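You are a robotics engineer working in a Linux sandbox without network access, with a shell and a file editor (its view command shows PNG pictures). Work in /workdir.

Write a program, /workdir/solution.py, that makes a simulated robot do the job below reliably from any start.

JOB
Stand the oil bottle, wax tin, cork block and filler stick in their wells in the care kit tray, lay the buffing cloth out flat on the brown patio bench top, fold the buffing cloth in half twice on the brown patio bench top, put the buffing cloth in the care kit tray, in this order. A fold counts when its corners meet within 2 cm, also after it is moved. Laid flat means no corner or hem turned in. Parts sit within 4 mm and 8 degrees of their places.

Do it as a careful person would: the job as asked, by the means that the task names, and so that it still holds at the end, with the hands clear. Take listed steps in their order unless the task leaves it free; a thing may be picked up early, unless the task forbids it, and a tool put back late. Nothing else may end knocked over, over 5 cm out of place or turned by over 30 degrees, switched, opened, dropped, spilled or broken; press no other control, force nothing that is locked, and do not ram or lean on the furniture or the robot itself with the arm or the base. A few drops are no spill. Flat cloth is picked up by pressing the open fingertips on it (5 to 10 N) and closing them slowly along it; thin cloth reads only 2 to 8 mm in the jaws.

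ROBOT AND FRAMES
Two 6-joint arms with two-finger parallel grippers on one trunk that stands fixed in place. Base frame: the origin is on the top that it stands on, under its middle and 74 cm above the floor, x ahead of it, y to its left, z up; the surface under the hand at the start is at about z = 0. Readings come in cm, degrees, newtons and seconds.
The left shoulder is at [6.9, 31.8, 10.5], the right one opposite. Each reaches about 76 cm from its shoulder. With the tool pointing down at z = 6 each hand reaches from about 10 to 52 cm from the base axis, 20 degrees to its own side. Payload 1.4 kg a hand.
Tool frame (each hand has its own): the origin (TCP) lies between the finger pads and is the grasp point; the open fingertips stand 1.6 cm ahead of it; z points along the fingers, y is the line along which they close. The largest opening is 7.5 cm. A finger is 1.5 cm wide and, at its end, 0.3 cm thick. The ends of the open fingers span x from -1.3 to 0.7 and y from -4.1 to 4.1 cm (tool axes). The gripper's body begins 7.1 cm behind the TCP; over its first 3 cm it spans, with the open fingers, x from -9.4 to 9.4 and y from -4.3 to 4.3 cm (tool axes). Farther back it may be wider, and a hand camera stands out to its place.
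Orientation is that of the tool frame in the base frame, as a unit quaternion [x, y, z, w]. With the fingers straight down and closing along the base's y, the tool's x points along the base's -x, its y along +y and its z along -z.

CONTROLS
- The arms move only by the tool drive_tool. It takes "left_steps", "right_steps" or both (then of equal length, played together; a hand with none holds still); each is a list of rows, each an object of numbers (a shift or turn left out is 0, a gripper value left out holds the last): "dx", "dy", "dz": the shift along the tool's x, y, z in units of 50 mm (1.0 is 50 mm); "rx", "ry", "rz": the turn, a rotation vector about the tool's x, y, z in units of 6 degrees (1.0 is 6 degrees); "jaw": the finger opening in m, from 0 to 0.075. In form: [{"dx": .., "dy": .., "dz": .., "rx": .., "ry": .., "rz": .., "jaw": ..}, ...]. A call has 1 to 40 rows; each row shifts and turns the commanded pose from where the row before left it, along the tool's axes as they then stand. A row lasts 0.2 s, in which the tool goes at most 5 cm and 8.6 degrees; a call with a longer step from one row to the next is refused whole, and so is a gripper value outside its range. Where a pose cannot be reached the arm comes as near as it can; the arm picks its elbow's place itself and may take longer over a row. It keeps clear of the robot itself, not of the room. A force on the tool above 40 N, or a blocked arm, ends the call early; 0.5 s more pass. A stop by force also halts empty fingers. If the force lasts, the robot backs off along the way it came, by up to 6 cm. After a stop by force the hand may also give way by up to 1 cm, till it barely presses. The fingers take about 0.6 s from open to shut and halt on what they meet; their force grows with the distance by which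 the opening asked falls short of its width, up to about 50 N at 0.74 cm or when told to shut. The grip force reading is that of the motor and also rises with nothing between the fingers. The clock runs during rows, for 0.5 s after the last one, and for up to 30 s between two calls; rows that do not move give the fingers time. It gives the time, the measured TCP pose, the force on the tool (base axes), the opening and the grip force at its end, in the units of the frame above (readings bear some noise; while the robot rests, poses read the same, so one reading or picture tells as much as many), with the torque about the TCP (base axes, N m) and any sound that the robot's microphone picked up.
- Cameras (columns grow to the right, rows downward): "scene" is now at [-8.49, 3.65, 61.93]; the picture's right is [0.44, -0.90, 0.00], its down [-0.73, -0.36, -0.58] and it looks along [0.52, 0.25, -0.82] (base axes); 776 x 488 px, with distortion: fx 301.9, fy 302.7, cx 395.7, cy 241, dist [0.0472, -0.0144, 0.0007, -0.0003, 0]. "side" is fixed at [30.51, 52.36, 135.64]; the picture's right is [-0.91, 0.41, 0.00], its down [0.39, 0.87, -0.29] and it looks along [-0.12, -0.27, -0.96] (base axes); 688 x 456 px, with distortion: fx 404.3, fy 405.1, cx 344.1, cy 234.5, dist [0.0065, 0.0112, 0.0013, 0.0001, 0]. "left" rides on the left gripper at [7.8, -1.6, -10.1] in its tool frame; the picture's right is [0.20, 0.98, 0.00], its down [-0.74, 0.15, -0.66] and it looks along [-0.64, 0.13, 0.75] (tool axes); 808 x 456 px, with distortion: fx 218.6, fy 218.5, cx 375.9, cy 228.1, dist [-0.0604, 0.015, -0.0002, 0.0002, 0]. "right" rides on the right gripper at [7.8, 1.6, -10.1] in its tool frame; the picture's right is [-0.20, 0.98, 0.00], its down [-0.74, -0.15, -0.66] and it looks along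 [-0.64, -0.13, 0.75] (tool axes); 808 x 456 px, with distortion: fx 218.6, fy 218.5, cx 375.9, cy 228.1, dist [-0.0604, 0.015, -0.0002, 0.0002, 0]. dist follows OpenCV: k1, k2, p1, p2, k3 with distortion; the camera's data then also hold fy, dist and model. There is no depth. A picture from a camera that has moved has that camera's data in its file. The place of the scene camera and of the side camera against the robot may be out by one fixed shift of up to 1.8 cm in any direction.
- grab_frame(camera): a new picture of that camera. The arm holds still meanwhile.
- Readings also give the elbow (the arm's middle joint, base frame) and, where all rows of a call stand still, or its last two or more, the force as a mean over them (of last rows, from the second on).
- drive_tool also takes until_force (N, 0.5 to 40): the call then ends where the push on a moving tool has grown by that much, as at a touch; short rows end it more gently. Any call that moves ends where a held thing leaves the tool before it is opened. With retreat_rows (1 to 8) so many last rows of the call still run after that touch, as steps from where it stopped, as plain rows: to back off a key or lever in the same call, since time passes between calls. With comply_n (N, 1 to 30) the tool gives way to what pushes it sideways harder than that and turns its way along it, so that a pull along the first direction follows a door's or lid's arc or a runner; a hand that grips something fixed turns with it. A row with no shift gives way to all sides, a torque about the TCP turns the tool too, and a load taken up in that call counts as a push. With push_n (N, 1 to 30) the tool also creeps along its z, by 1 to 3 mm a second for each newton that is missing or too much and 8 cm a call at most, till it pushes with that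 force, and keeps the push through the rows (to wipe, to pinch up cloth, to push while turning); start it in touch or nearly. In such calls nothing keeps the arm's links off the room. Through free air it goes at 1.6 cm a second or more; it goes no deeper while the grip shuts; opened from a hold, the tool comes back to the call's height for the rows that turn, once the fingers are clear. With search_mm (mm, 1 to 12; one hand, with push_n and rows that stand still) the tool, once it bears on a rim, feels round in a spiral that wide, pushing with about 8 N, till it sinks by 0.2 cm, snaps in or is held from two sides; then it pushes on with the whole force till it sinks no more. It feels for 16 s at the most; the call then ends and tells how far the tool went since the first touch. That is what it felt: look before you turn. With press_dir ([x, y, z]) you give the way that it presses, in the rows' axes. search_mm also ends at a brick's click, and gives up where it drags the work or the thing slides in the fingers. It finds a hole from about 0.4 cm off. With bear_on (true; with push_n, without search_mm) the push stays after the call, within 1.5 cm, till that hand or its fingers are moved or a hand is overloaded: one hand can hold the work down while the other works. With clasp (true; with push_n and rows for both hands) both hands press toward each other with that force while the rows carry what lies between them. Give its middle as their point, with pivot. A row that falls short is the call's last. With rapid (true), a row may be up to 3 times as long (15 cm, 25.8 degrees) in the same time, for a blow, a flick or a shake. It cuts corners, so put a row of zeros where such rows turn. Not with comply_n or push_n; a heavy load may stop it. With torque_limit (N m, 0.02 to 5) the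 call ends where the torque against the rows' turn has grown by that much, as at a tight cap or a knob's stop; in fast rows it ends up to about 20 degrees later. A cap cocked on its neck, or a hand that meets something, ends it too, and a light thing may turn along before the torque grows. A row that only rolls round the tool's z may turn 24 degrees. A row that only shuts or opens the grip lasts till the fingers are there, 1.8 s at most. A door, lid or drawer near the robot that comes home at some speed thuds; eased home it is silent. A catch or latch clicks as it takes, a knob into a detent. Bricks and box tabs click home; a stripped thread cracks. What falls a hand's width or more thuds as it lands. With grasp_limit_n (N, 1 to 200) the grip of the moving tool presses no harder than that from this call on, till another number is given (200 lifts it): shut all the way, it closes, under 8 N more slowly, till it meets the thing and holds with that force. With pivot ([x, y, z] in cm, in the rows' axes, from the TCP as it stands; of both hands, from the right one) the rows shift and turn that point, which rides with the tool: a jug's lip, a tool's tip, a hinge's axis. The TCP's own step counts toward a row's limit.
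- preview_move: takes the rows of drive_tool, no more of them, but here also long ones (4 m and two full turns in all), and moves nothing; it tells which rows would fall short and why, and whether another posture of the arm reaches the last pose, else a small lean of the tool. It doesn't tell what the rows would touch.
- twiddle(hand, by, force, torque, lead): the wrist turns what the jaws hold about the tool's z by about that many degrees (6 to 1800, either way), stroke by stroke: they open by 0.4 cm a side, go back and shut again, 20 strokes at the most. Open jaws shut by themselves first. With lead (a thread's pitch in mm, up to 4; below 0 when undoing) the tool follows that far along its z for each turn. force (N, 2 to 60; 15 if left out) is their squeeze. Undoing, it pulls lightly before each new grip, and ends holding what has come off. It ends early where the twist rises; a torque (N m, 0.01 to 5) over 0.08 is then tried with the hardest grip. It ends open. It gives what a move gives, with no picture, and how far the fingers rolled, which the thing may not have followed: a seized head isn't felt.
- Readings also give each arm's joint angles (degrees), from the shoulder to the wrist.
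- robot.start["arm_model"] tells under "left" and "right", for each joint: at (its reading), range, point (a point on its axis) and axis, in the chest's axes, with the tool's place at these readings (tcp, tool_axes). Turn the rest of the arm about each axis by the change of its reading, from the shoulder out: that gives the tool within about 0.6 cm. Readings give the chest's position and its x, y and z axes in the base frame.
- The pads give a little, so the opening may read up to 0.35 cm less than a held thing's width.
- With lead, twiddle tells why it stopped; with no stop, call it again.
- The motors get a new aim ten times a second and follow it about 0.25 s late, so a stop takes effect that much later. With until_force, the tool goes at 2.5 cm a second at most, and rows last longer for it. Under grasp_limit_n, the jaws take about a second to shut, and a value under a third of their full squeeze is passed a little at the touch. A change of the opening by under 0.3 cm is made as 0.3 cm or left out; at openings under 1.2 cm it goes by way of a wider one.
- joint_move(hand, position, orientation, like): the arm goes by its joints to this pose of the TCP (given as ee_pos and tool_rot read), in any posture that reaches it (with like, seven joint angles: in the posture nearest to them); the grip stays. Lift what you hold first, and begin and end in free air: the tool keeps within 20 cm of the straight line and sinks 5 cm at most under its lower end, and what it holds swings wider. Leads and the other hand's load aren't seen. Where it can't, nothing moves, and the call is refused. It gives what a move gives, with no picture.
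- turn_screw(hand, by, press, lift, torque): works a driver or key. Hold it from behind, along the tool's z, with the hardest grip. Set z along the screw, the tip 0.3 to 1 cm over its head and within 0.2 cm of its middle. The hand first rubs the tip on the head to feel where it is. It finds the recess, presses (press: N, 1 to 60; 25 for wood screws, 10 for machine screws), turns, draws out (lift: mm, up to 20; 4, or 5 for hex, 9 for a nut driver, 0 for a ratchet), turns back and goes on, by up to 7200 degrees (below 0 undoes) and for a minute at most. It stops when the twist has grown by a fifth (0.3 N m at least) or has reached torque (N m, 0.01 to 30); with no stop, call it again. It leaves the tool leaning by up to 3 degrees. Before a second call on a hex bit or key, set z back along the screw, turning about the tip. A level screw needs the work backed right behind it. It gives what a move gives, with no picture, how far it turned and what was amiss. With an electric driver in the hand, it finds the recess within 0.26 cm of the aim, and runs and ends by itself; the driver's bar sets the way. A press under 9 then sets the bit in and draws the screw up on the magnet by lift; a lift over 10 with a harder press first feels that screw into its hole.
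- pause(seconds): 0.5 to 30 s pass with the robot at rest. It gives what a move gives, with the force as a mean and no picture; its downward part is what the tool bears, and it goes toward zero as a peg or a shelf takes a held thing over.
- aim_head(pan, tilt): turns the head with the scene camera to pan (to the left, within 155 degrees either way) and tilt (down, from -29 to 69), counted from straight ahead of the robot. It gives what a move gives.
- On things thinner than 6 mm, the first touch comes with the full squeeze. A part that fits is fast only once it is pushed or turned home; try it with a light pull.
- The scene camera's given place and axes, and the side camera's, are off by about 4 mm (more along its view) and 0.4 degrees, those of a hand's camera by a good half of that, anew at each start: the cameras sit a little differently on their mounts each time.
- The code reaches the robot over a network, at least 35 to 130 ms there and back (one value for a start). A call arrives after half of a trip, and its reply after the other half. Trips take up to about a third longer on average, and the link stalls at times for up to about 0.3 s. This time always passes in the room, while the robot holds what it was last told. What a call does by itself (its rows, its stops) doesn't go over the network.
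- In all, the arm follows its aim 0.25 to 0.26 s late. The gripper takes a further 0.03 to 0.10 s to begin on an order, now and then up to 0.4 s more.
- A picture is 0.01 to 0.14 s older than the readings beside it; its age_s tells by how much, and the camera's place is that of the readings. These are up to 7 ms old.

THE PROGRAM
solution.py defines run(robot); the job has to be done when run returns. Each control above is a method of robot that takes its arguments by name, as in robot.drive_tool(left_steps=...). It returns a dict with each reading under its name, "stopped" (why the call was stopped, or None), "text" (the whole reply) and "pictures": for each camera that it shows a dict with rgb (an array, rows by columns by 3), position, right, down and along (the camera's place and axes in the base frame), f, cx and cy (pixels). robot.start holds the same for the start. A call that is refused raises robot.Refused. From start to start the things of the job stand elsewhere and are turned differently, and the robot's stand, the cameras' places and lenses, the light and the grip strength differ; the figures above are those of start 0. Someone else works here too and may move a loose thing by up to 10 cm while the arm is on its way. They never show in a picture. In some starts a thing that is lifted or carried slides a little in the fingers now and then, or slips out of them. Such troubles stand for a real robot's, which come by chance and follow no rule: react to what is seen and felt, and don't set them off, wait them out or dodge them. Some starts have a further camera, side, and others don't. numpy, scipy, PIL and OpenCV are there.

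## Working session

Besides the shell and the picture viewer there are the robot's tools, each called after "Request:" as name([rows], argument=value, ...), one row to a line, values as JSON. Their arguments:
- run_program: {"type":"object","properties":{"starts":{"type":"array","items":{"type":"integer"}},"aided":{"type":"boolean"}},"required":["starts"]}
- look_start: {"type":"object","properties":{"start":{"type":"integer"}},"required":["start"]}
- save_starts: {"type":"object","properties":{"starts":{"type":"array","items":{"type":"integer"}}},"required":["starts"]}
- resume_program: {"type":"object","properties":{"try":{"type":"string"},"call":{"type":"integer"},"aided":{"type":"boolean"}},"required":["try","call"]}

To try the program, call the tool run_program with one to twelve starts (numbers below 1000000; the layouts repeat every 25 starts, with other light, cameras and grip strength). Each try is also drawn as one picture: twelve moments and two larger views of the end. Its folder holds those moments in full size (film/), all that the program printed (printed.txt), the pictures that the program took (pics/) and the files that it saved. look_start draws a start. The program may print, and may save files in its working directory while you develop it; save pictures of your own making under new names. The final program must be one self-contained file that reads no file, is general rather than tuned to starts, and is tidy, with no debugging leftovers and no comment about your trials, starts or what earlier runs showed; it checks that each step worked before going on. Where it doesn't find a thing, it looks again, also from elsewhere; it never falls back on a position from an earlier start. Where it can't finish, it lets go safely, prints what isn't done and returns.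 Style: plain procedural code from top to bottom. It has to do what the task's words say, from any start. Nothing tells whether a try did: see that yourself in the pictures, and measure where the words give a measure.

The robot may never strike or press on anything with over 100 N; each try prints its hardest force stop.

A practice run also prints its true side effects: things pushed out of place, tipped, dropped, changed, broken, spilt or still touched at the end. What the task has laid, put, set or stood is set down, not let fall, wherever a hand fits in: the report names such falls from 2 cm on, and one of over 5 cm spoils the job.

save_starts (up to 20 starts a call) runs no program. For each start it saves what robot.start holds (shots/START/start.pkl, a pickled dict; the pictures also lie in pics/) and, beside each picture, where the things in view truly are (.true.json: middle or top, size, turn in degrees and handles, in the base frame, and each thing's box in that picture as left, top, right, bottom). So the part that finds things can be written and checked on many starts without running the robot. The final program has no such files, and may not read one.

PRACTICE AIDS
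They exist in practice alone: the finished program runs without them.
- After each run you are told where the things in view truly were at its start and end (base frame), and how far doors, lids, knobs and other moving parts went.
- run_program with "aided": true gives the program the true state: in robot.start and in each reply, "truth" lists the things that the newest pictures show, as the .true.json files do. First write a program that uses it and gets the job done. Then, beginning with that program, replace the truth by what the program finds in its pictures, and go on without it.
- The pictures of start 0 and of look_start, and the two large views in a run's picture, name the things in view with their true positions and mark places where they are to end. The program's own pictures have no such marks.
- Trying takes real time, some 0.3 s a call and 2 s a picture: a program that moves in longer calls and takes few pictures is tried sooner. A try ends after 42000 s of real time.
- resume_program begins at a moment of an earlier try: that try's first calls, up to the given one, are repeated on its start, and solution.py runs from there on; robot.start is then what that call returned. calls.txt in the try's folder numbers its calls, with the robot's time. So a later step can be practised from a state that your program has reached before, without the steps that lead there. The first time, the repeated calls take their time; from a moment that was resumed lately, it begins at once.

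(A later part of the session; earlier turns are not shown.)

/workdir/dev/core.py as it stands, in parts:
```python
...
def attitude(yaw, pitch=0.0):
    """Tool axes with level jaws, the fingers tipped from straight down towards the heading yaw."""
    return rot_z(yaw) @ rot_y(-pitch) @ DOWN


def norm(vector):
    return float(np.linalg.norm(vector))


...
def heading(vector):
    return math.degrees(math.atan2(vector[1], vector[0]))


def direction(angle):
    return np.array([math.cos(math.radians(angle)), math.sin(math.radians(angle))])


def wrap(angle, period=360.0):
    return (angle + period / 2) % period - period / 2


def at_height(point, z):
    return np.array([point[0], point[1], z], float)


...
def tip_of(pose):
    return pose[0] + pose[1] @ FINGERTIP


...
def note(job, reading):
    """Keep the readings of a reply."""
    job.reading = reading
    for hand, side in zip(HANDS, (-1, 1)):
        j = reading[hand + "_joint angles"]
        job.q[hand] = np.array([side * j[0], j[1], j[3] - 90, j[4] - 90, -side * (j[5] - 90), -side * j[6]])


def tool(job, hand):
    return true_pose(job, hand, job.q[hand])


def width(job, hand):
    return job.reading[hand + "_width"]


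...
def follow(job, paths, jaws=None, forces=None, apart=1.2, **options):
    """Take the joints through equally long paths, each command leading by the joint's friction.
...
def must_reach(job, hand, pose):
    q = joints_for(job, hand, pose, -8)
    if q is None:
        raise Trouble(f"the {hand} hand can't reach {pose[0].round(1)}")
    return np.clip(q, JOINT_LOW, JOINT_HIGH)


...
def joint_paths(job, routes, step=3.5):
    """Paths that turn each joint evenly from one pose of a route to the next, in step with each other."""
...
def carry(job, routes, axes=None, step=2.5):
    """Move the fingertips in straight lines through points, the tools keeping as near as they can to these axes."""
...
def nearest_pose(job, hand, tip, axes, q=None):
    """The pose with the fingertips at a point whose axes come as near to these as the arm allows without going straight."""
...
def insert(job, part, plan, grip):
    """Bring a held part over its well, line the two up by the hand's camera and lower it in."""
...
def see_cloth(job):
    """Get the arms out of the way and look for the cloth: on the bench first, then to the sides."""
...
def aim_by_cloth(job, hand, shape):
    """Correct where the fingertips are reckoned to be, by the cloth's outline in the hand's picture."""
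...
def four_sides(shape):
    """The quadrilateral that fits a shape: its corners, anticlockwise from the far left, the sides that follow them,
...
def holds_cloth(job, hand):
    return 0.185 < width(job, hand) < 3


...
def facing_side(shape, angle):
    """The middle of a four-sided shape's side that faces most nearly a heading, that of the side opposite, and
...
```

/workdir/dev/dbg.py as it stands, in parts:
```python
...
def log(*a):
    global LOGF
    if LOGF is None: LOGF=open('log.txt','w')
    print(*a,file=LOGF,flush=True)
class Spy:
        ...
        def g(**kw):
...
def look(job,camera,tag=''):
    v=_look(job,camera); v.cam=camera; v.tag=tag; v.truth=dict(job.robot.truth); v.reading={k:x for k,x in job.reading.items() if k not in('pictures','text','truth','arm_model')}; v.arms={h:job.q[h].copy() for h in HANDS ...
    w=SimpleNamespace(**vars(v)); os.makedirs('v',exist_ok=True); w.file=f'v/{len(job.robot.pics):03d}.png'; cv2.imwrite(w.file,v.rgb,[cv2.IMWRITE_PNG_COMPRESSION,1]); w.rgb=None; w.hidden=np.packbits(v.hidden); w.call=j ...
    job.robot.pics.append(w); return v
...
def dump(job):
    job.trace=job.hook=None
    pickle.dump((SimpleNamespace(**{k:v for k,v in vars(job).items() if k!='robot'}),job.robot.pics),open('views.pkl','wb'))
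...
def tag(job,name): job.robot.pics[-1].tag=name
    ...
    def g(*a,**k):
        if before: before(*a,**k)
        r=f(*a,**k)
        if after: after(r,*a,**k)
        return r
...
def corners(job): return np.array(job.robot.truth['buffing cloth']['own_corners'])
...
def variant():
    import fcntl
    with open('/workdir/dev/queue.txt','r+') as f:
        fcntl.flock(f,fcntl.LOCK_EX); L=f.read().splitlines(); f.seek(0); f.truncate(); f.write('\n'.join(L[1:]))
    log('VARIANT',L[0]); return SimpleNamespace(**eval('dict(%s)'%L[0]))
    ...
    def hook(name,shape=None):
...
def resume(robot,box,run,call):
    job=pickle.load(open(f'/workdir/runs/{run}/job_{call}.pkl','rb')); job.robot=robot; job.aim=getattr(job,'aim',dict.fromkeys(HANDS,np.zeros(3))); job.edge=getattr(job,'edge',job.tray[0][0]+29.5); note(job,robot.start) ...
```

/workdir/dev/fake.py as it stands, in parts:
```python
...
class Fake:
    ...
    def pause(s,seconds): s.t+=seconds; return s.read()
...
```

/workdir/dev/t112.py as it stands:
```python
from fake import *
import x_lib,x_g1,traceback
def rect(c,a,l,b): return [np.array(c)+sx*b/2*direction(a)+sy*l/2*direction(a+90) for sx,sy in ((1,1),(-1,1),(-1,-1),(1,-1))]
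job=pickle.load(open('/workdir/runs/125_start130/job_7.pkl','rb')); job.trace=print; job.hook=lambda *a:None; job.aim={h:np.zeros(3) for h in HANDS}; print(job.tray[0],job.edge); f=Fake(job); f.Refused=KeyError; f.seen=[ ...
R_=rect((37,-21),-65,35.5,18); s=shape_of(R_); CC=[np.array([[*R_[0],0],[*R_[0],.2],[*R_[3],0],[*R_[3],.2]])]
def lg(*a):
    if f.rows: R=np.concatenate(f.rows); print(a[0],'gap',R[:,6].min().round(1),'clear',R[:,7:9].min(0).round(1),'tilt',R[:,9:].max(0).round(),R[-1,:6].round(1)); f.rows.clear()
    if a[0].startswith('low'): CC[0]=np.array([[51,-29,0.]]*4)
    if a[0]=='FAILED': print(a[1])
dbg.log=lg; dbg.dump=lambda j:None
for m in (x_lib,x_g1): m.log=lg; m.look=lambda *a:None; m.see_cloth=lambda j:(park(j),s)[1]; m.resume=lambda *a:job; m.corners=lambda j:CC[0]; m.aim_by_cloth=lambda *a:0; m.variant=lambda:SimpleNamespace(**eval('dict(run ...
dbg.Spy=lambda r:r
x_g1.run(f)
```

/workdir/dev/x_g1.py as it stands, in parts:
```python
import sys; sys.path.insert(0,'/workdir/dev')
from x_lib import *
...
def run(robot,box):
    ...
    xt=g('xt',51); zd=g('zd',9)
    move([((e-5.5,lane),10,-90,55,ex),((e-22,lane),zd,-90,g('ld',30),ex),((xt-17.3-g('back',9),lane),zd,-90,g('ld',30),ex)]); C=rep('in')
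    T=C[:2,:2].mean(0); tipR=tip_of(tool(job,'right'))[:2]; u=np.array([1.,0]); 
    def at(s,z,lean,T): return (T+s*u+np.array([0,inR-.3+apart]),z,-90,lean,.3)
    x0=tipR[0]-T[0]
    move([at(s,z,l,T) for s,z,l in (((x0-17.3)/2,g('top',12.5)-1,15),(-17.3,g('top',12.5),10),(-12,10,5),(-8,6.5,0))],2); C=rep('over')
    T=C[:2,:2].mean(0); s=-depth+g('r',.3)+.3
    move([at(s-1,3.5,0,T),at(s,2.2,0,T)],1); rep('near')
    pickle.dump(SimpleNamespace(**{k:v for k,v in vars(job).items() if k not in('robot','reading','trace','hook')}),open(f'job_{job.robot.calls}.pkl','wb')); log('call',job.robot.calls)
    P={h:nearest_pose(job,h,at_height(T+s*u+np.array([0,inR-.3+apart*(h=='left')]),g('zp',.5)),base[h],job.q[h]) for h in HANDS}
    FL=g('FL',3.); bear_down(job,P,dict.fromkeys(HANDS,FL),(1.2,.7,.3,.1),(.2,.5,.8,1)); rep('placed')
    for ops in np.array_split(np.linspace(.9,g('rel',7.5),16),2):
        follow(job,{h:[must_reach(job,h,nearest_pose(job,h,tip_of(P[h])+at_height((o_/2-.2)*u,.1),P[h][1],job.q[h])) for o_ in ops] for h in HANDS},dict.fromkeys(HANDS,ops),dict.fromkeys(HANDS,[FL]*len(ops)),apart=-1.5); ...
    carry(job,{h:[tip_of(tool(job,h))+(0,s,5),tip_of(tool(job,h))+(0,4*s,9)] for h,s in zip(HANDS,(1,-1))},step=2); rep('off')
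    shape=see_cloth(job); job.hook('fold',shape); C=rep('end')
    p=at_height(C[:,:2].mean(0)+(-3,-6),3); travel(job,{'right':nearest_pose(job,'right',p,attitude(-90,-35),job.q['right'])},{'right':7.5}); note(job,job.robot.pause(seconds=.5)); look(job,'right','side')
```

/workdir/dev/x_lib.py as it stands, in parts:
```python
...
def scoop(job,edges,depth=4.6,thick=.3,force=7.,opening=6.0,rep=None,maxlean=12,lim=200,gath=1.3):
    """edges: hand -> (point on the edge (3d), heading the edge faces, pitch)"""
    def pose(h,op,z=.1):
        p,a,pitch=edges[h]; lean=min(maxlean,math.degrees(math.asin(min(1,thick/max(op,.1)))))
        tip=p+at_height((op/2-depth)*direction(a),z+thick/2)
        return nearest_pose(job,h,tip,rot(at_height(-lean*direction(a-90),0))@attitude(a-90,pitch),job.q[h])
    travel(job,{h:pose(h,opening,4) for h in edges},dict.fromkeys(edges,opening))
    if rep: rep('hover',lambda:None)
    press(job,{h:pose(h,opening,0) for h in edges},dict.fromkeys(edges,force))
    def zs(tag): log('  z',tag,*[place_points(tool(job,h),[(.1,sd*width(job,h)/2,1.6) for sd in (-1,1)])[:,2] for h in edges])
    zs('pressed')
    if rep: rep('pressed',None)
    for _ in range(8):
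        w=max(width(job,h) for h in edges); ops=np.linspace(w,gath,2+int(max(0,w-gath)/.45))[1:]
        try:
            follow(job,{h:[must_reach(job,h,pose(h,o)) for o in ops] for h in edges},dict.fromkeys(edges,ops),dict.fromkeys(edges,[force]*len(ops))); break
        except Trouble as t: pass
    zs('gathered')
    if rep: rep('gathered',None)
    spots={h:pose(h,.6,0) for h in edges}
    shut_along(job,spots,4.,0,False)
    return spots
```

```bash
cd /workdir/dev && cat > x_n1.py <<'E'
import sys; sys.path.insert(0,'/workdir/dev')
from x_lib import *
@guarded
def run(robot,box):
    v=variant(); g=lambda k,d:getattr(v,k,d); job=resume(robot,box,v.run,v.call)
    shape=see_cloth(job); fold,hems,angle=facing_side(shape,125)
    job.hook('fold',shape); C=corners(job); line=wrap(angle-180); X=direction(line+90); R2=np.c_[at_height(X,0),at_height(direction(line+180),0),UP]
    o=np.argsort(C[:,:2]@X); o=[*sorted(o[:2],key=lambda k:-C[k,2]),*sorted(o[2:],key=lambda k:C[k,2])]
    def rep(tag,after=None):
        if tag=='hover':
            note(job,job.robot.pause(seconds=.5))
            for h in HANDS: aim_by_cloth(job,h,shape)
        if tag in('hover','pressed','gathered'): return
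        look(job,'right',tag); C=corners(job)[o]; D=np.linalg.norm(C[:,None]-C,axis=-1)
        log(tag.ljust(8),'A',C[0],'B C D',*((C[1:]-C[0])@R2).round(1),'MAX',D.max().round(1),'w',[width(job,h) for h in HANDS],'tipR',((tip_of(tool(job,'right'))-C[0])@R2).round(1),'' if 'buffing cloth' in job.robot.seen else 'STALE')
        return C
    q=four_sides(shape); k=np.argsort(q.corners@X); c=q.corners[k[2:]]; c=c[np.argsort(c@direction(line))]; n=q.corners[k[:2]]; n=n[np.argsort(n@direction(line))]
    a=heading(c[1]-c[0])+90; inL,inR=g('inL',1.7),g('inR',2.1); depth=g('depth',5.2)
    E={'left':(at_height(c[0]+inL*direction(a-90)-.3*direction(a),0),a,g('pL',30)),'right':(at_height(c[1]-inR*direction(a-90)-.3*direction(a),g('zR',.1)),a,g('pR',-30))}
    spots=scoop(job,E,depth,g('thick',.4),g('F',20.),g('op',5.6),rep); rep('shut')
    line=a-90; first={h:tip_of(spots[h])[:2] for h in HANDS}
    last={'left':n[0]+inL*direction(line)+(depth+.3)*X,'right':n[1]-inR*direction(line)+(depth+.3)*X}
    lean=g('lean',45)
    def pose(h,s,z,l,off=0,q=None): return nearest_pose(job,h,at_height(first[h]+s*(last[h]-first[h])+off*X,z),rot(at_height(l*direction(line),0))@attitude(line,E[h][2]),job.q[h] if q is None else q)
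    def move(stops,jaws=None,step=2.):
        routes={h:[] for h in HANDS}
        for st,h in itertools.product(stops,HANDS): routes[h].append(pose(h,*st,q=must_reach(job,h,routes[h][-1]) if routes[h] else None))
        follow(job,joint_paths(job,routes,step),jaws,apart=-1.5)
    H=g('H',10)
    move([(.03,3,0),(.12,.65*H,.2*lean),(.3,.92*H,.4*lean),(.5,H,.6*lean)]); rep('top')
    if not all(holds_cloth(job,h) for h in HANDS): return
    move([(.7,.9*H,.8*lean),(.88,.6*H,lean),(1,g('zp',2.2),lean)]); rep('placed'); log('tilt',[tool(job,h)[1][:,2]@R2 for h in HANDS])
    pickle.dump(SimpleNamespace(**{k:v for k,v in vars(job).items() if k not in('robot','reading','trace','hook')}),open(f'job_{job.robot.calls}.pkl','wb')); log('call',job.robot.calls)
    for op in (1.5,3,4.5,6):
        P={h:tool(job,h) for h in HANDS}; d=(op-width(job,'right'))/2
        follow(job,{h:[must_reach(job,h,(P[h][0]+d*P[h][1][:,1]*np.sign(P[h][1][:2,1]@X),P[h][1]))]*2 for h in HANDS},dict.fromkeys(HANDS,op),apart=-1.5); rep('opened')
    move([(1,4.5,lean*.7,-2),(1,4,lean*.3,-5),(1,6,0,-6)]); rep('off')
    carry(job,{h:[tip_of(tool(job,h))+(0,4*s,6)] for h,s in zip(HANDS,(1,-1))},step=2); C=rep('end')
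    shape=see_cloth(job); job.hook('fold',shape)
E
sed 's/x_g1/x_n1/g' t112.py > t113.py; python3 t113.py; python3 t113.py lean=30
```

```text
[32.99 16.91  0.  ] 62.48857213208198
  press gap 7.9 clear [-5.5 -5.3] tilt [35. 29.] [ 41.8  -2.   -9.2  51.6 -24.5  -8.1]
  z gap 9.8 clear [-5.4 -5.2] tilt [17. 18.] [ 41.2  -3.   -9.   50.2 -25.3  -7.5]
shut     gap 8.7 clear [-2.7 -2.5] tilt [30. 24.] [ 44.5  -8.1  -1.8  51.  -22.6  -1.2]
top      gap 8.6 clear [0.4 1.8] tilt [39. 39.] [ 34.1 -14.4  10.   40.  -27.1  10. ]
placed   gap -0.8 clear [-4.2  0.8] tilt [52. 52.] [ 22.9 -19.6   2.2  28.9 -32.4   2.2]
opened   gap -0.6 clear [-3.7  1.2] tilt [52. 52.] [ 23.3 -19.4   2.6  29.3 -32.2   2.6]
opened   gap -0.2 clear [-3.2  1.8] tilt [52. 52.] [ 23.8 -19.2   3.2  29.8 -32.    3.2]
opened   gap 0.2 clear [-2.6  2.3] tilt [52. 52.] [ 24.3 -19.    3.7  30.2 -31.7   3.7]
opened   gap 0.4 clear [-2.   2.6] tilt [52. 52.] [ 24.7 -18.7   4.2  30.7 -31.5   4.2]
off      gap 0.2 clear [-2.   2.7] tilt [51. 51.] [ 17.5 -22.2   6.   23.5 -34.9   6. ]
end      gap 4.2 clear [1.4 8.2] tilt [30. 29.] [ 17.5 -18.2  12.   23.5 -38.9  12. ]
[32.99 16.91  0.  ] 62.48857213208198
  press gap 7.9 clear [-5.5 -5.3] tilt [35. 29.] [ 41.8  -2.   -9.2  51.6 -24.5  -8.1]
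  z gap 9.8 clear [-5.4 -5.2] tilt [17. 18.] [ 41.2  -3.   -9.   50.2 -25.3  -7.5]
shut     gap 8.7 clear [-2.7 -2.5] tilt [30. 24.] [ 44.5  -8.1  -1.8  51.  -22.6  -1.2]
top      gap 8.6 clear [0.4 1.8] tilt [35. 35.] [ 34.1 -14.4  10.   40.  -27.1  10. ]
placed   gap 1.4 clear [-0.4  2.2] tilt [41. 41.] [ 22.9 -19.6   2.2  28.9 -32.4   2.2]
opened   gap 1.8 clear [0.1 2.5] tilt [41. 41.] [ 23.4 -19.4   2.5  29.4 -32.1   2.5]
opened   gap 2.2 clear [0.8 2.9] tilt [41. 41.] [ 24.  -19.1   2.9  30.  -31.9   2.9]
opened   gap 2.7 clear [1.4 3.2] tilt [41. 41.] [ 24.6 -18.8   3.3  30.6 -31.6   3.3]
opened   gap 3.2 clear [2.  3.2] tilt [41. 41.] [ 25.2 -18.6   3.6  31.1 -31.3   3.6]
off      gap 2.1 clear [0.5 3.4] tilt [41. 41.] [ 17.5 -22.2   6.   23.5 -34.9   6. ]
end      gap 4.2 clear [1.4 8.2] tilt [30. 29.] [ 17.5 -18.2  12.   23.5 -38.9  12. ]
```

```bash
cd /workdir; cat dev/x_n1.py; echo ------; cat dev/x_lib.py; echo -----; cat dev/queue.txt; wc -l dev/src/*
```

```text
import sys; sys.path.insert(0,'/workdir/dev')
from x_lib import *
@guarded
def run(robot,box):
    v=variant(); g=lambda k,d:getattr(v,k,d); job=resume(robot,box,v.run,v.call)
    shape=see_cloth(job); fold,hems,angle=facing_side(shape,125)
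    job.hook('fold',shape); C=corners(job); line=wrap(angle-180); X=direction(line+90); R2=np.c_[at_height(X,0),at_height(direction(line+180),0),UP]
    o=np.argsort(C[:,:2]@X); o=[*sorted(o[:2],key=lambda k:-C[k,2]),*sorted(o[2:],key=lambda k:C[k,2])]
    def rep(tag,after=None):
        if tag=='hover':
            note(job,job.robot.pause(seconds=.5))
            for h in HANDS: aim_by_cloth(job,h,shape)
        if tag in('hover','pressed','gathered'): return
        look(job,'right',tag); C=corners(job)[o]; D=np.linalg.norm(C[:,None]-C,axis=-1)
        log(tag.ljust(8),'A',C[0],'B C D',*((C[1:]-C[0])@R2).round(1),'MAX',D.max().round(1),'w',[width(job,h) for h in HANDS],'tipR',((tip_of(tool(job,'right'))-C[0])@R2).round(1),'' if 'buffing cloth' in job.robot.seen else 'STALE')
        return C
    q=four_sides(shape); k=np.argsort(q.corners@X); c=q.corners[k[2:]]; c=c[np.argsort(c@direction(line))]; n=q.corners[k[:2]]; n=n[np.argsort(n@direction(line))]
    a=heading(c[1]-c[0])+90; inL,inR=g('inL',1.7),g('inR',2.1); depth=g('depth',5.2)
    E={'left':(at_height(c[0]+inL*direction(a-90)-.3*direction(a),0),a,g('pL',30)),'right':(at_height(c[1]-inR*direction(a-90)-.3*direction(a),g('zR',.1)),a,g('pR',-30))}
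    spots=scoop(job,E,depth,g('thick',.4),g('F',20.),g('op',5.6),rep); rep('shut')
    line=a-90; first={h:tip_of(spots[h])[:2] for h in HANDS}
    last={'left':n[0]+inL*direction(line)+(depth+.3)*X,'right':n[1]-inR*direction(line)+(depth+.3)*X}
    lean=g('lean',45)
    def pose(h,s,z,l,off=0,q=None): return nearest_pose(job,h,at_height(first[h]+s*(last[h]-first[h])+off*X,z),rot(at_height(l*direction(line),0))@attitude(line,E[h][2]),job.q[h] if q is None else q)
    def move(stops,jaws=None,step=2.):
        routes={h:[] for h in HANDS}
        for st,h in itertools.product(stops,HANDS): routes[h].append(pose(h,*st,q=must_reach(job,h,routes[h][-1]) if routes[h] else None))
        follow(job,joint_paths(job,routes,step),jaws,apart=-1.5)
    H=g('H',10)
    move([(.03,3,0),(.12,.65*H,.2*lean),(.3,.92*H,.4*lean),(.5,H,.6*lean)]); rep('top')
    if not all(holds_cloth(job,h) for h in HANDS): return
    move([(.7,.9*H,.8*lean),(.88,.6*H,lean),(1,g('zp',2.2),lean)]); rep('placed'); log('tilt',[tool(job,h)[1][:,2]@R2 for h in HANDS])
    pickle.dump(SimpleNamespace(**{k:v for k,v in vars(job).items() if k not in('robot','reading','trace','hook')}),open(f'job_{job.robot.calls}.pkl','wb')); log('call',job.robot.calls)
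    for op in (1.5,3,4.5,6):
        P={h:tool(job,h) for h in HANDS}; d=(op-width(job,'right'))/2
        follow(job,{h:[must_reach(job,h,(P[h][0]+d*P[h][1][:,1]*np.sign(P[h][1][:2,1]@X),P[h][1]))]*2 for h in HANDS},dict.fromkeys(HANDS,op),apart=-1.5); rep('opened')
    move([(1,4.5,lean*.7,-2),(1,4,lean*.3,-5),(1,6,0,-6)]); rep('off')
    carry(job,{h:[tip_of(tool(job,h))+(0,4*s,6)] for h,s in zip(HANDS,(1,-1))},step=2); C=rep('end')
    shape=see_cloth(job); job.hook('fold',shape)
------
from dbg import *
def scoop(job,edges,depth=4.6,thick=.3,force=7.,opening=6.0,rep=None,maxlean=12,lim=200,gath=1.3):
    """edges: hand -> (point on the edge (3d), heading the edge faces, pitch)"""
    def pose(h,op,z=.1):
        p,a,pitch=edges[h]; lean=min(maxlean,math.degrees(math.asin(min(1,thick/max(op,.1)))))
        tip=p+at_height((op/2-depth)*direction(a),z+thick/2)
        return nearest_pose(job,h,tip,rot(at_height(-lean*direction(a-90),0))@attitude(a-90,pitch),job.q[h])
    travel(job,{h:pose(h,opening,4) for h in edges},dict.fromkeys(edges,opening))
    if rep: rep('hover',lambda:None)
    press(job,{h:pose(h,opening,0) for h in edges},dict.fromkeys(edges,force))
    def zs(tag): log('  z',tag,*[place_points(tool(job,h),[(.1,sd*width(job,h)/2,1.6) for sd in (-1,1)])[:,2] for h in edges])
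    zs('pressed')
    if rep: rep('pressed',None)
    for _ in range(8):
        w=max(width(job,h) for h in edges); ops=np.linspace(w,gath,2+int(max(0,w-gath)/.45))[1:]
        try:
            follow(job,{h:[must_reach(job,h,pose(h,o)) for o in ops] for h in edges},dict.fromkeys(edges,ops),dict.fromkeys(edges,[force]*len(ops))); break
        except Trouble as t: pass
    zs('gathered')
    if rep: rep('gathered',None)
    spots={h:pose(h,.6,0) for h in edges}
    shut_along(job,spots,4.,0,False)
    return spots
-----
    72 dev/src/00_head.py
   247 dev/src/10_geometry.py
    83 dev/src/20_hand.py
   157 dev/src/30_tray.py
   261 dev/src/40_motion.py
   115 dev/src/50_looking.py
   172 dev/src/60_part_sight.py
    91 dev/src/62_parts.py
   223 dev/src/64_stand.py
   147 dev/src/70_cloth.py
   162 dev/src/72_pinch.py
   199 dev/src/74_flatten.py
   236 dev/src/76_fold.py
    19 dev/src/90_run.py
  2184 total
```

```bash
cd /workdir; cat dev/src/70_cloth.py dev/src/72_pinch.py
```

```text
# --------------------------------------------------------------------------- seeing the cloth


def yellowness(view):
    """Near 1 on the cloth, near 0 on wood and on white."""
    r, g, b = cv2.split(smooth(view, 0.7))
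    return np.clip((g - b - 0.39 * (r - b)) / (g + b + 12) / 0.16, 0, 1) * (r > 0.9 * g)


def cloth_hue(view):
    """Like yellowness, but for close views, in which the cloth turns pale where it is seen at a slant."""
    r, g, b = cv2.split(smooth(view, 0.7))
    hue, sure = (g - b) / (np.abs(r - b) + 6), yellowness(view) > 0.9
    return np.clip(1 + (hue - (np.median(hue[sure]) if sure.any() else 0.7)) / 0.24, 0, 1) * (g - b > 0.14 * (g + b))


def cloth_shape(job, view, z=0.2, cell=0.2):
    """The largest yellow patch, the tin aside, mapped on the level z, or None. Its outline runs anticlockwise."""
    tin = PARTS[1]
    hide_part(view, tin, seat_pose(job, tin))
    ground = grid_points((-25, 75), (-75, 100), cell, z)
    yellow = sample(yellowness(view) * ~view.hidden, project(view, ground))
    mask = cv2.morphologyEx((yellow > 0.5).astype(np.uint8), cv2.MORPH_OPEN, np.ones((3, 3)))
    _, patches = cv2.connectedComponents(cv2.morphologyEx(mask, cv2.MORPH_CLOSE, np.ones((5, 5))))
    areas = np.bincount(patches.ravel(), ((yellow > 0.85) * (patches > 0)).ravel()) * cell ** 2
    if areas.max() < 30:
        return None
    contour = cv2.findContours((patches == areas.argmax()).astype(np.uint8), cv2.RETR_EXTERNAL, cv2.CHAIN_APPROX_NONE)[0][0]
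    mask = cv2.drawContours(np.zeros_like(mask), [contour], 0, 1, -1)
    points = ground[mask > 0][:, :2]
    return SimpleNamespace(outline=ground[contour[:, 0, 1], contour[:, 0, 0], :2], points=points, middle=points.mean(0),
                           cover=len(points) * (cell / CLOTH_SIDE) ** 2, cell=cell, origin=ground[0, 0, :2], level=z,
                           depth=cv2.distanceTransform(mask, cv2.DIST_L2, 5) * cell)


def depth_in(shape, points):
    """How far points lie inside the shape's outline."""
    return sample(shape.depth, ((points - shape.origin) / shape.cell)[..., ::-1])


def see_cloth(job):
    """Get the arms out of the way and look for the cloth: on the bench first, then to the sides."""
    park(job)
    shape = cloth_shape(job, look_towards(job, (36, -18)))
    if shape and shape.middle[1] < 25:
        return shape
    travel(job, {"left": rest_pose(job, "left", 0)})
    for place in ((10, 60), (30, 40), (30, -45)):
        shape = cloth_shape(job, look_towards(job, place))
        if shape:
            return shape
    raise Trouble("the cloth isn't in sight")


def bench_edge(job):
    """The x at which the reddish bench top ends ahead of the robot."""
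    park(job)
    view, ground = look_towards(job, (36, -18)), grid_points((45, 75), (-36, -6), 0.25)
    r, g, _ = cv2.split(smooth(view, 1.0))
    redness = np.median(sample(np.log((r + 3) / (g + 3)), project(view, ground)), axis=1)
    return ground[4 + np.argmax(redness[:-8] - redness[8:]), 0, 0]


def hem_pixels(view, yellow, points, normals, reach):
    """Which of these points of an outline have the cloth's edge within reach along their normals, and the edge's pixels."""
    pixels = project(view, points[:, None] + np.linspace(-reach, reach, 41)[:, None] * normals[:, None])
    inside = sample(yellow, pixels) > 0.5
    found = visible(view, pixels).all(1) & inside[:, :2].all(1) & ~inside[:, -2:].any(1)
    return found, project(view, points + ((inside.mean(1) - 0.5) * 2 * reach)[:, None] * normals)[found]


def aim_by_cloth(job, hand, shape):
    """Correct where the fingertips are reckoned to be, by the cloth's outline in the hand's picture."""
    job.errors[hand][6:9] -= job.aim[hand]
    job.aim[hand] = np.zeros(3)
    view, tip = look(job, hand), tip_of(tool(job, hand))
    reckoned, yellow, change = view.pose, cloth_hue(view), np.zeros(6)
    along = np.roll(shape.outline, -4, 0) - np.roll(shape.outline, 4, 0)
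    normals = np.c_[along[:, 1], -along[:, 0], np.zeros(len(along))] / (np.linalg.norm(along, axis=1)[:, None] + 1e-9)
    points = np.c_[shape.outline, np.full(len(along), shape.level)]
    near = np.flatnonzero(np.linalg.norm(points - tip, axis=1) < 27)[::4]
    for reach in (2.4, 1.4, 1.0):
        found, pixels = hem_pixels(view, yellow, points[near], normals[near], reach)
        if found.sum() < 8:
            return
        seen, facing = points[near[found]], normals[near[found]]

        def misfit(change):
            view.pose = nudge(reckoned, change)
            off = ((on_plane(view, pixels, shape.level) - seen) * facing).sum(1)
            return np.r_[off / (0.15 + np.linalg.norm(seen - tip, axis=1) / 70), change / (0.5, 0.5, 0.2, 0.3, 0.3, 0.5)]

        change = least_squares(misfit, change, loss="soft_l1", max_nfev=15).x
        view.pose = nudge(reckoned, change)
    job.aim[hand] = at_height(compose(view.pose, compose(invert(reckoned), (tip, np.eye(3))))[0] - tip, 0)
    job.errors[hand][6:9] += job.aim[hand]
    job.trace("aim", hand, job.aim[hand], change[2:], found.sum(), round(np.median(np.abs(misfit(change))), 1))


def cloth_reach(job, hand, line):
    """How far the cloth reaches to the left and to the right of a line through the fingertips, by the hand's camera."""
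    view, frame = look(job, hand), (at_height(tip_of(tool(job, hand)), 0.2), rot_z(line))
    band, yellow = grid_points((0, 4), (8, 23), 0.1) * (1 if hand == "left" else -1, 1, 1), cloth_hue(view)
    inside = [sample(yellow, project(view, place_points(frame, band * (1, side, 1)))) > 0.5 for side in (1, -1)]
    return [8 + 0.1 * np.median(np.cumprod(rows | np.roll(rows, -6, 1) & (np.arange(rows.shape[1]) < 140), 1).sum(1)) for rows in inside]


def sharp_corners(outline, most=125):
    """Indices of the points where an outline turns a corner of at most so many degrees."""
    ahead, behind = np.roll(outline, -18, 0) - outline, np.roll(outline, 18, 0) - outline
    angles = np.degrees(np.arctan2(ahead[:, 0] * behind[:, 1] - ahead[:, 1] * behind[:, 0], (ahead * behind).sum(1))) % 360
    angles += np.arange(len(angles)) * 1e-6
    least = np.min([np.roll(angles, shift) for shift in range(-15, 16)], axis=0)
    return np.flatnonzero((angles == least) & (angles < most))


def stretches(outline, corners, first, way):
    """Stretches of an outline from one of its corners, one way round: where each ends, how far it bows, and if at a corner."""
    order = (first + way * np.arange(len(outline) // 2)) % len(outline)
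    points = outline[order] - outline[first]
    lengths = np.linalg.norm(points, axis=1) + 1e-9
    inward = way * np.tril(points[:, None, 0] * points[:, 1] - points[:, None, 1] * points[:, 0]) / lengths[:, None]
    bows = np.maximum(-inward, inward / 2).max(1)
    ends = {*np.flatnonzero(np.isin(order, corners)), *(np.argmax(lengths > length) for length in (21, 24.5, 28, 31.5))}
    return [(outline[order[end]], bows[end], order[end] in corners) for end in ends if 19 < lengths[end] < CLOTH_SIDE + 3]


def four_sides(shape):
    """The quadrilateral that fits a shape: its corners, anticlockwise from the far left, the sides that follow them,
    how much cloth is missing at each corner, and how far the far side is shifted to the left against the near one."""
    centre, size, angle = cv2.minAreaRect(shape.outline.astype(np.float32))
    corners = cv2.boxPoints((centre, size, angle)).astype(float)
    turn = wrap(angle, 90)
    corners = corners[np.argsort([(heading(corner - centre) - turn) % 360 for corner in corners])]
    for band in (4.0, 2.0, 1.2):
        lines = []
        for a, b in zip(corners, np.roll(corners, -1, 0)):
            along, out = (shape.outline - a) @ unit(b - a) / norm(b - a), (shape.outline - a) @ direction(heading(b - a) - 90)
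            points = shape.outline[(np.abs(along - 0.5) < 0.42) & (np.abs(out) < band)]
            dx, dy, x, y = cv2.fitLine(np.r_[points, [a, b]].astype(np.float32), cv2.DIST_L1, 0, 0.01, 0.01).ravel()
            lines.append((-dy, dx, dy * x - dx * y))
        crossings = np.cross(np.roll(lines, 1, 0), lines)
        corners = crossings[:, :2] / crossings[:, 2:]
    tips = np.array([shape.outline[np.argsort(shape.outline @ unit(shape.middle - corner))[:3]].mean(0) for corner in corners])
    return SimpleNamespace(corners=corners, sides=np.linalg.norm(np.roll(corners, -1, 0) - corners, axis=1),
                           gaps=np.linalg.norm(shape.points - corners[:, None], axis=-1).min(1),
                           shear=(norm(tips[0] - tips[2]) - norm(tips[1] - tips[3])) / math.sqrt(2))
# --------------------------------------------------------------------------- pinching the cloth


def pinch_pose(job, hand, point, yaw, room=1.2):
    """The most upright clear pose, short of a straight arm, with level fingertips on a point and the tool turned to a heading."""
    level, options = float(ground_level(job, at_height(point, 0))), []
    for pitch in range(-36, 41, 4):
        poses = [tip_pose(at_height(point, level + z), attitude(yaw, pitch)) for z in (0, 4)]
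        joints = [joints_for(job, hand, pose, 6) for pose in poses]
        if all(q is not None for q in joints):
            options.append((abs(pitch - 1) + max(0, STRETCHED - joints[0][2]), poses))
    return next((poses[0] for _, poses in sorted(options, key=lambda option: option[0]) if clearance(job, hand, poses, 5).min() > room), None)


def pinch_near(job, hand, shape, target, yaw, margin, skews):
    """The cost and pose of the best pinch near a point of the outline, with both fingertips well on the cloth.

    skews gives the cost of each turn of the tool away from the heading yaw.
    """
    points = shape.points[np.linalg.norm(shape.points - target, axis=1) < 8]
    options = []
    for skew, cost in skews.items():
        across = direction(yaw + skew + 90) * PINCH_OPENING / 2
        fits = np.min([depth_in(shape, points + side * across) for side in (-1, 0, 1)], axis=0) > margin
        if fits.any():
            point = points[np.argmin(np.linalg.norm(points - target, axis=1) + 100 * ~fits)]
            pose = pinch_pose(job, hand, point, yaw + skew)
            if pose:
                failures = sum(norm(point - spot) < 2.5 for spot in job.failed_spots)
                options.append((cost + norm(point - target) + 5 * (1 + pose[1][2, 2]) + 4 * failures, pose))
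    return min(options, key=lambda option: option[0], default=(math.inf, None))


def yaw_of(pose):
    return wrap(heading(pose[1][:, 1]) - 90)


def bear_down(job, spots, forces, heights=(), shares=(0.6, 1)):
    """Bring the fingertips down at these poses through these heights and press with growing shares of these forces."""
    follow(job, {hand: [must_reach(job, hand, above(pose, z)) for z in (*heights, *[0.1] * len(shares))] for hand, pose in spots.items()},
           forces={hand: np.r_[np.zeros(len(heights)), shares] * forces[hand] for hand in spots})


def press(job, spots, forces):
    """Settle just over these poses, then put the fingertips down and press with these forces."""
    come_to(job, {hand: above(pose, 1.6) for hand, pose in spots.items()})
    bear_down(job, spots, forces, (1.2, 0.7, 0.3, 0.1), (0.2, 0.5, 0.8, 1))


def shut_along(job, spots, force, opening, pressed=True):
    """Close the pressed fingertips slowly to an opening; should a call be stopped, press again and go on."""
    for _ in range(8):
        try:
            if not pressed:
                bear_down(job, spots, dict.fromkeys(spots, force))
            steps = 1 + int(max(width(job, hand) - opening for hand in spots) / 0.45)
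            return set_jaws(job, {hand: np.linspace(width(job, hand), opening, steps + 1)[1:] if opening else [0] * 3
                                  for hand in spots}, grasp_limit_n=200)
        except Trouble:
            pressed = False


def pinch(job, spots, force=7.0, gathered=1.3):
    """Press the open fingertips on the cloth at these poses and close them along it, easing off for the last squeeze."""
    press(job, spots, dict.fromkeys(spots, force))
    shut_along(job, spots, force, gathered)
    shut_along(job, spots, 4.0, 0, False)


def holds_cloth(job, hand):
    return 0.185 < width(job, hand) < 3


def let_go(job, hands, opening=PINCH_OPENING, rise=6.0):
    """Open the fingers and lift them off the cloth."""
    set_jaws(job, {hand: [opening] for hand in hands})
    carry(job, {hand: [tip_of(tool(job, hand)) + rise * UP] for hand in hands}, step=2)


def stroke(job, spots, shifts, jaws=None, force=3.0, rise=6.0):
    """Press the fingertips lightly on the cloth at these poses and slide them along the bench."""
    paths = {}
    for hand, pose in spots.items():
        poses = [pose] + [nearest_pose(job, hand, tip_of(pose) + at_height(share * shifts[hand], 0.1), pose[1], job.q[hand])
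                          for share in np.linspace(0.2, 1, 5)]
        last = np.argmin(np.r_[clearance(job, hand, poses[1:], PINCH_OPENING + 0.5), 0] > 0.9)
        paths[hand] = [must_reach(job, hand, poses[min(k, last)]) for k in range(1, 6)]
    follow(job, paths, jaws, dict.fromkeys(paths, [force] * 5))
    carry(job, {hand: [tip_of(tool(job, hand)) + rise * UP] for hand in spots}, step=2)


def hover(job, shape, spots, opening):
    """Take the hands over poses on the cloth, and let their cameras correct their aim by its shape, if that is given."""
    travel(job, {hand: above(pose, 4) for hand, pose in spots.items()}, dict.fromkeys(spots, opening))
    if shape:
        note(job, job.robot.pause(seconds=0.5))
        for hand in spots:
            aim_by_cloth(job, hand, shape)


def take(job, shape, spots, aim=True):
    """Pinch the cloth at these poses; a hand that comes up empty tries again a little further in."""
    job.failed_spots += [tip_of(pose)[:2] for pose in spots.values()]
    hover(job, shape if aim else None, spots, PINCH_OPENING)
    for attempt in range(1, 4):
        pinch(job, spots)
        spots = {hand: (pose[0] + at_height(0.6 * unit(shape.middle - tip_of(pose)[:2]), 0), pose[1])
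                 for hand, pose in spots.items() if not holds_cloth(job, hand)}
        if not spots:
            return
        let_go(job, spots, PINCH_OPENING + 0.4 * attempt, 3.5)
    raise Trouble("the fingers don't get hold of the cloth")


def landing_pose(job, hand, point, yaw):
    """A clear pose with level fingertips on a point, turned from this heading by as little as the arm needs."""
    for turn in sorted(range(-112, 113, 8), key=abs):
        pose = pinch_pose(job, hand, point, yaw + turn, 1.5)
        if pose:
            return pose
    raise Trouble(f"the {hand} hand can't get down at {np.round(point, 1)}")


def lay_start(landing, way, height, swing=0.0):
    """Where the fingertips wait before they lay the cloth along a way that ends at the landing pose."""
    return tip_of(landing) + at_height(swing * unit(way) - way, height + swing / 4)


def draw_down(job, landings, way, height, swing=0.0, profile=SWOOP):
    """Draw the hanging cloth down along the bench; a swing back first makes its lower edge land further behind."""
    shares, levels = np.array(profile)
    curve = np.c_[np.outer(shares - 1, way), np.maximum(levels * height, 1.5)]
    lengths = np.r_[0, np.cumsum(np.linalg.norm(np.diff(curve, axis=0), axis=1))]
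    marks = np.r_[np.arange(0 if swing else 2, lengths[-1] - 4, 3.9), lengths[-1] - np.array([3.5, 1.6, 0.5, 0])]
    offsets = [at_height(share * swing * unit(way) - way, height + swing / 4) for share in (0.62, 0.24) if swing]
    offsets += list(np.array([np.interp(marks, lengths, values) for values in curve.T]).T)
    paths = {}
    for hand, landing in landings.items():
        start, paths[hand] = tool(job, hand), [job.q[hand]]
        for offset, share in zip(offsets, np.clip((np.arange(len(offsets)) - 1) / (len(offsets) - 4), 0, 1)):
            pose = nearest_pose(job, hand, tip_of(landing) + offset, blend(start, landing, share)[1], paths[hand][-1])
            paths[hand].append(must_reach(job, hand, pose))
    follow(job, {hand: path[1:] for hand, path in paths.items()})


def put_cloth_down(job):
    """After a mishap, lower what the hands may still hold, beside the tray or where they are, and get them clear."""
    for _ in range(4):
        tips = {hand: tip_of(tool(job, hand)) for hand in HANDS}
        high = {hand: tip for hand, tip in tips.items() if width(job, hand) < 3 and tip[2] > 6}
        try:
            if high:
                middle = np.mean(list(high.values()), axis=0)
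                shift = at_height((36, -20) if len(high) == 2 or "right" in high else (30, left_lane(job) - 8), middle[2]) - middle
                shift *= middle[1] < 40
                carry(job, {hand: [tip + shift, at_height(tip + shift, 4)] for hand, tip in high.items()},
                      {hand: attitude(bearing(hand, tip + shift), 20) for hand, tip in high.items()})
            low = [hand for hand in HANDS if width(job, hand) < 3 or tip_of(tool(job, hand))[2] < 3]
            return let_go(job, low) if low else None
        except Trouble:
            pass
    set_jaws(job, {hand: [PINCH_OPENING] for hand in HANDS})
```

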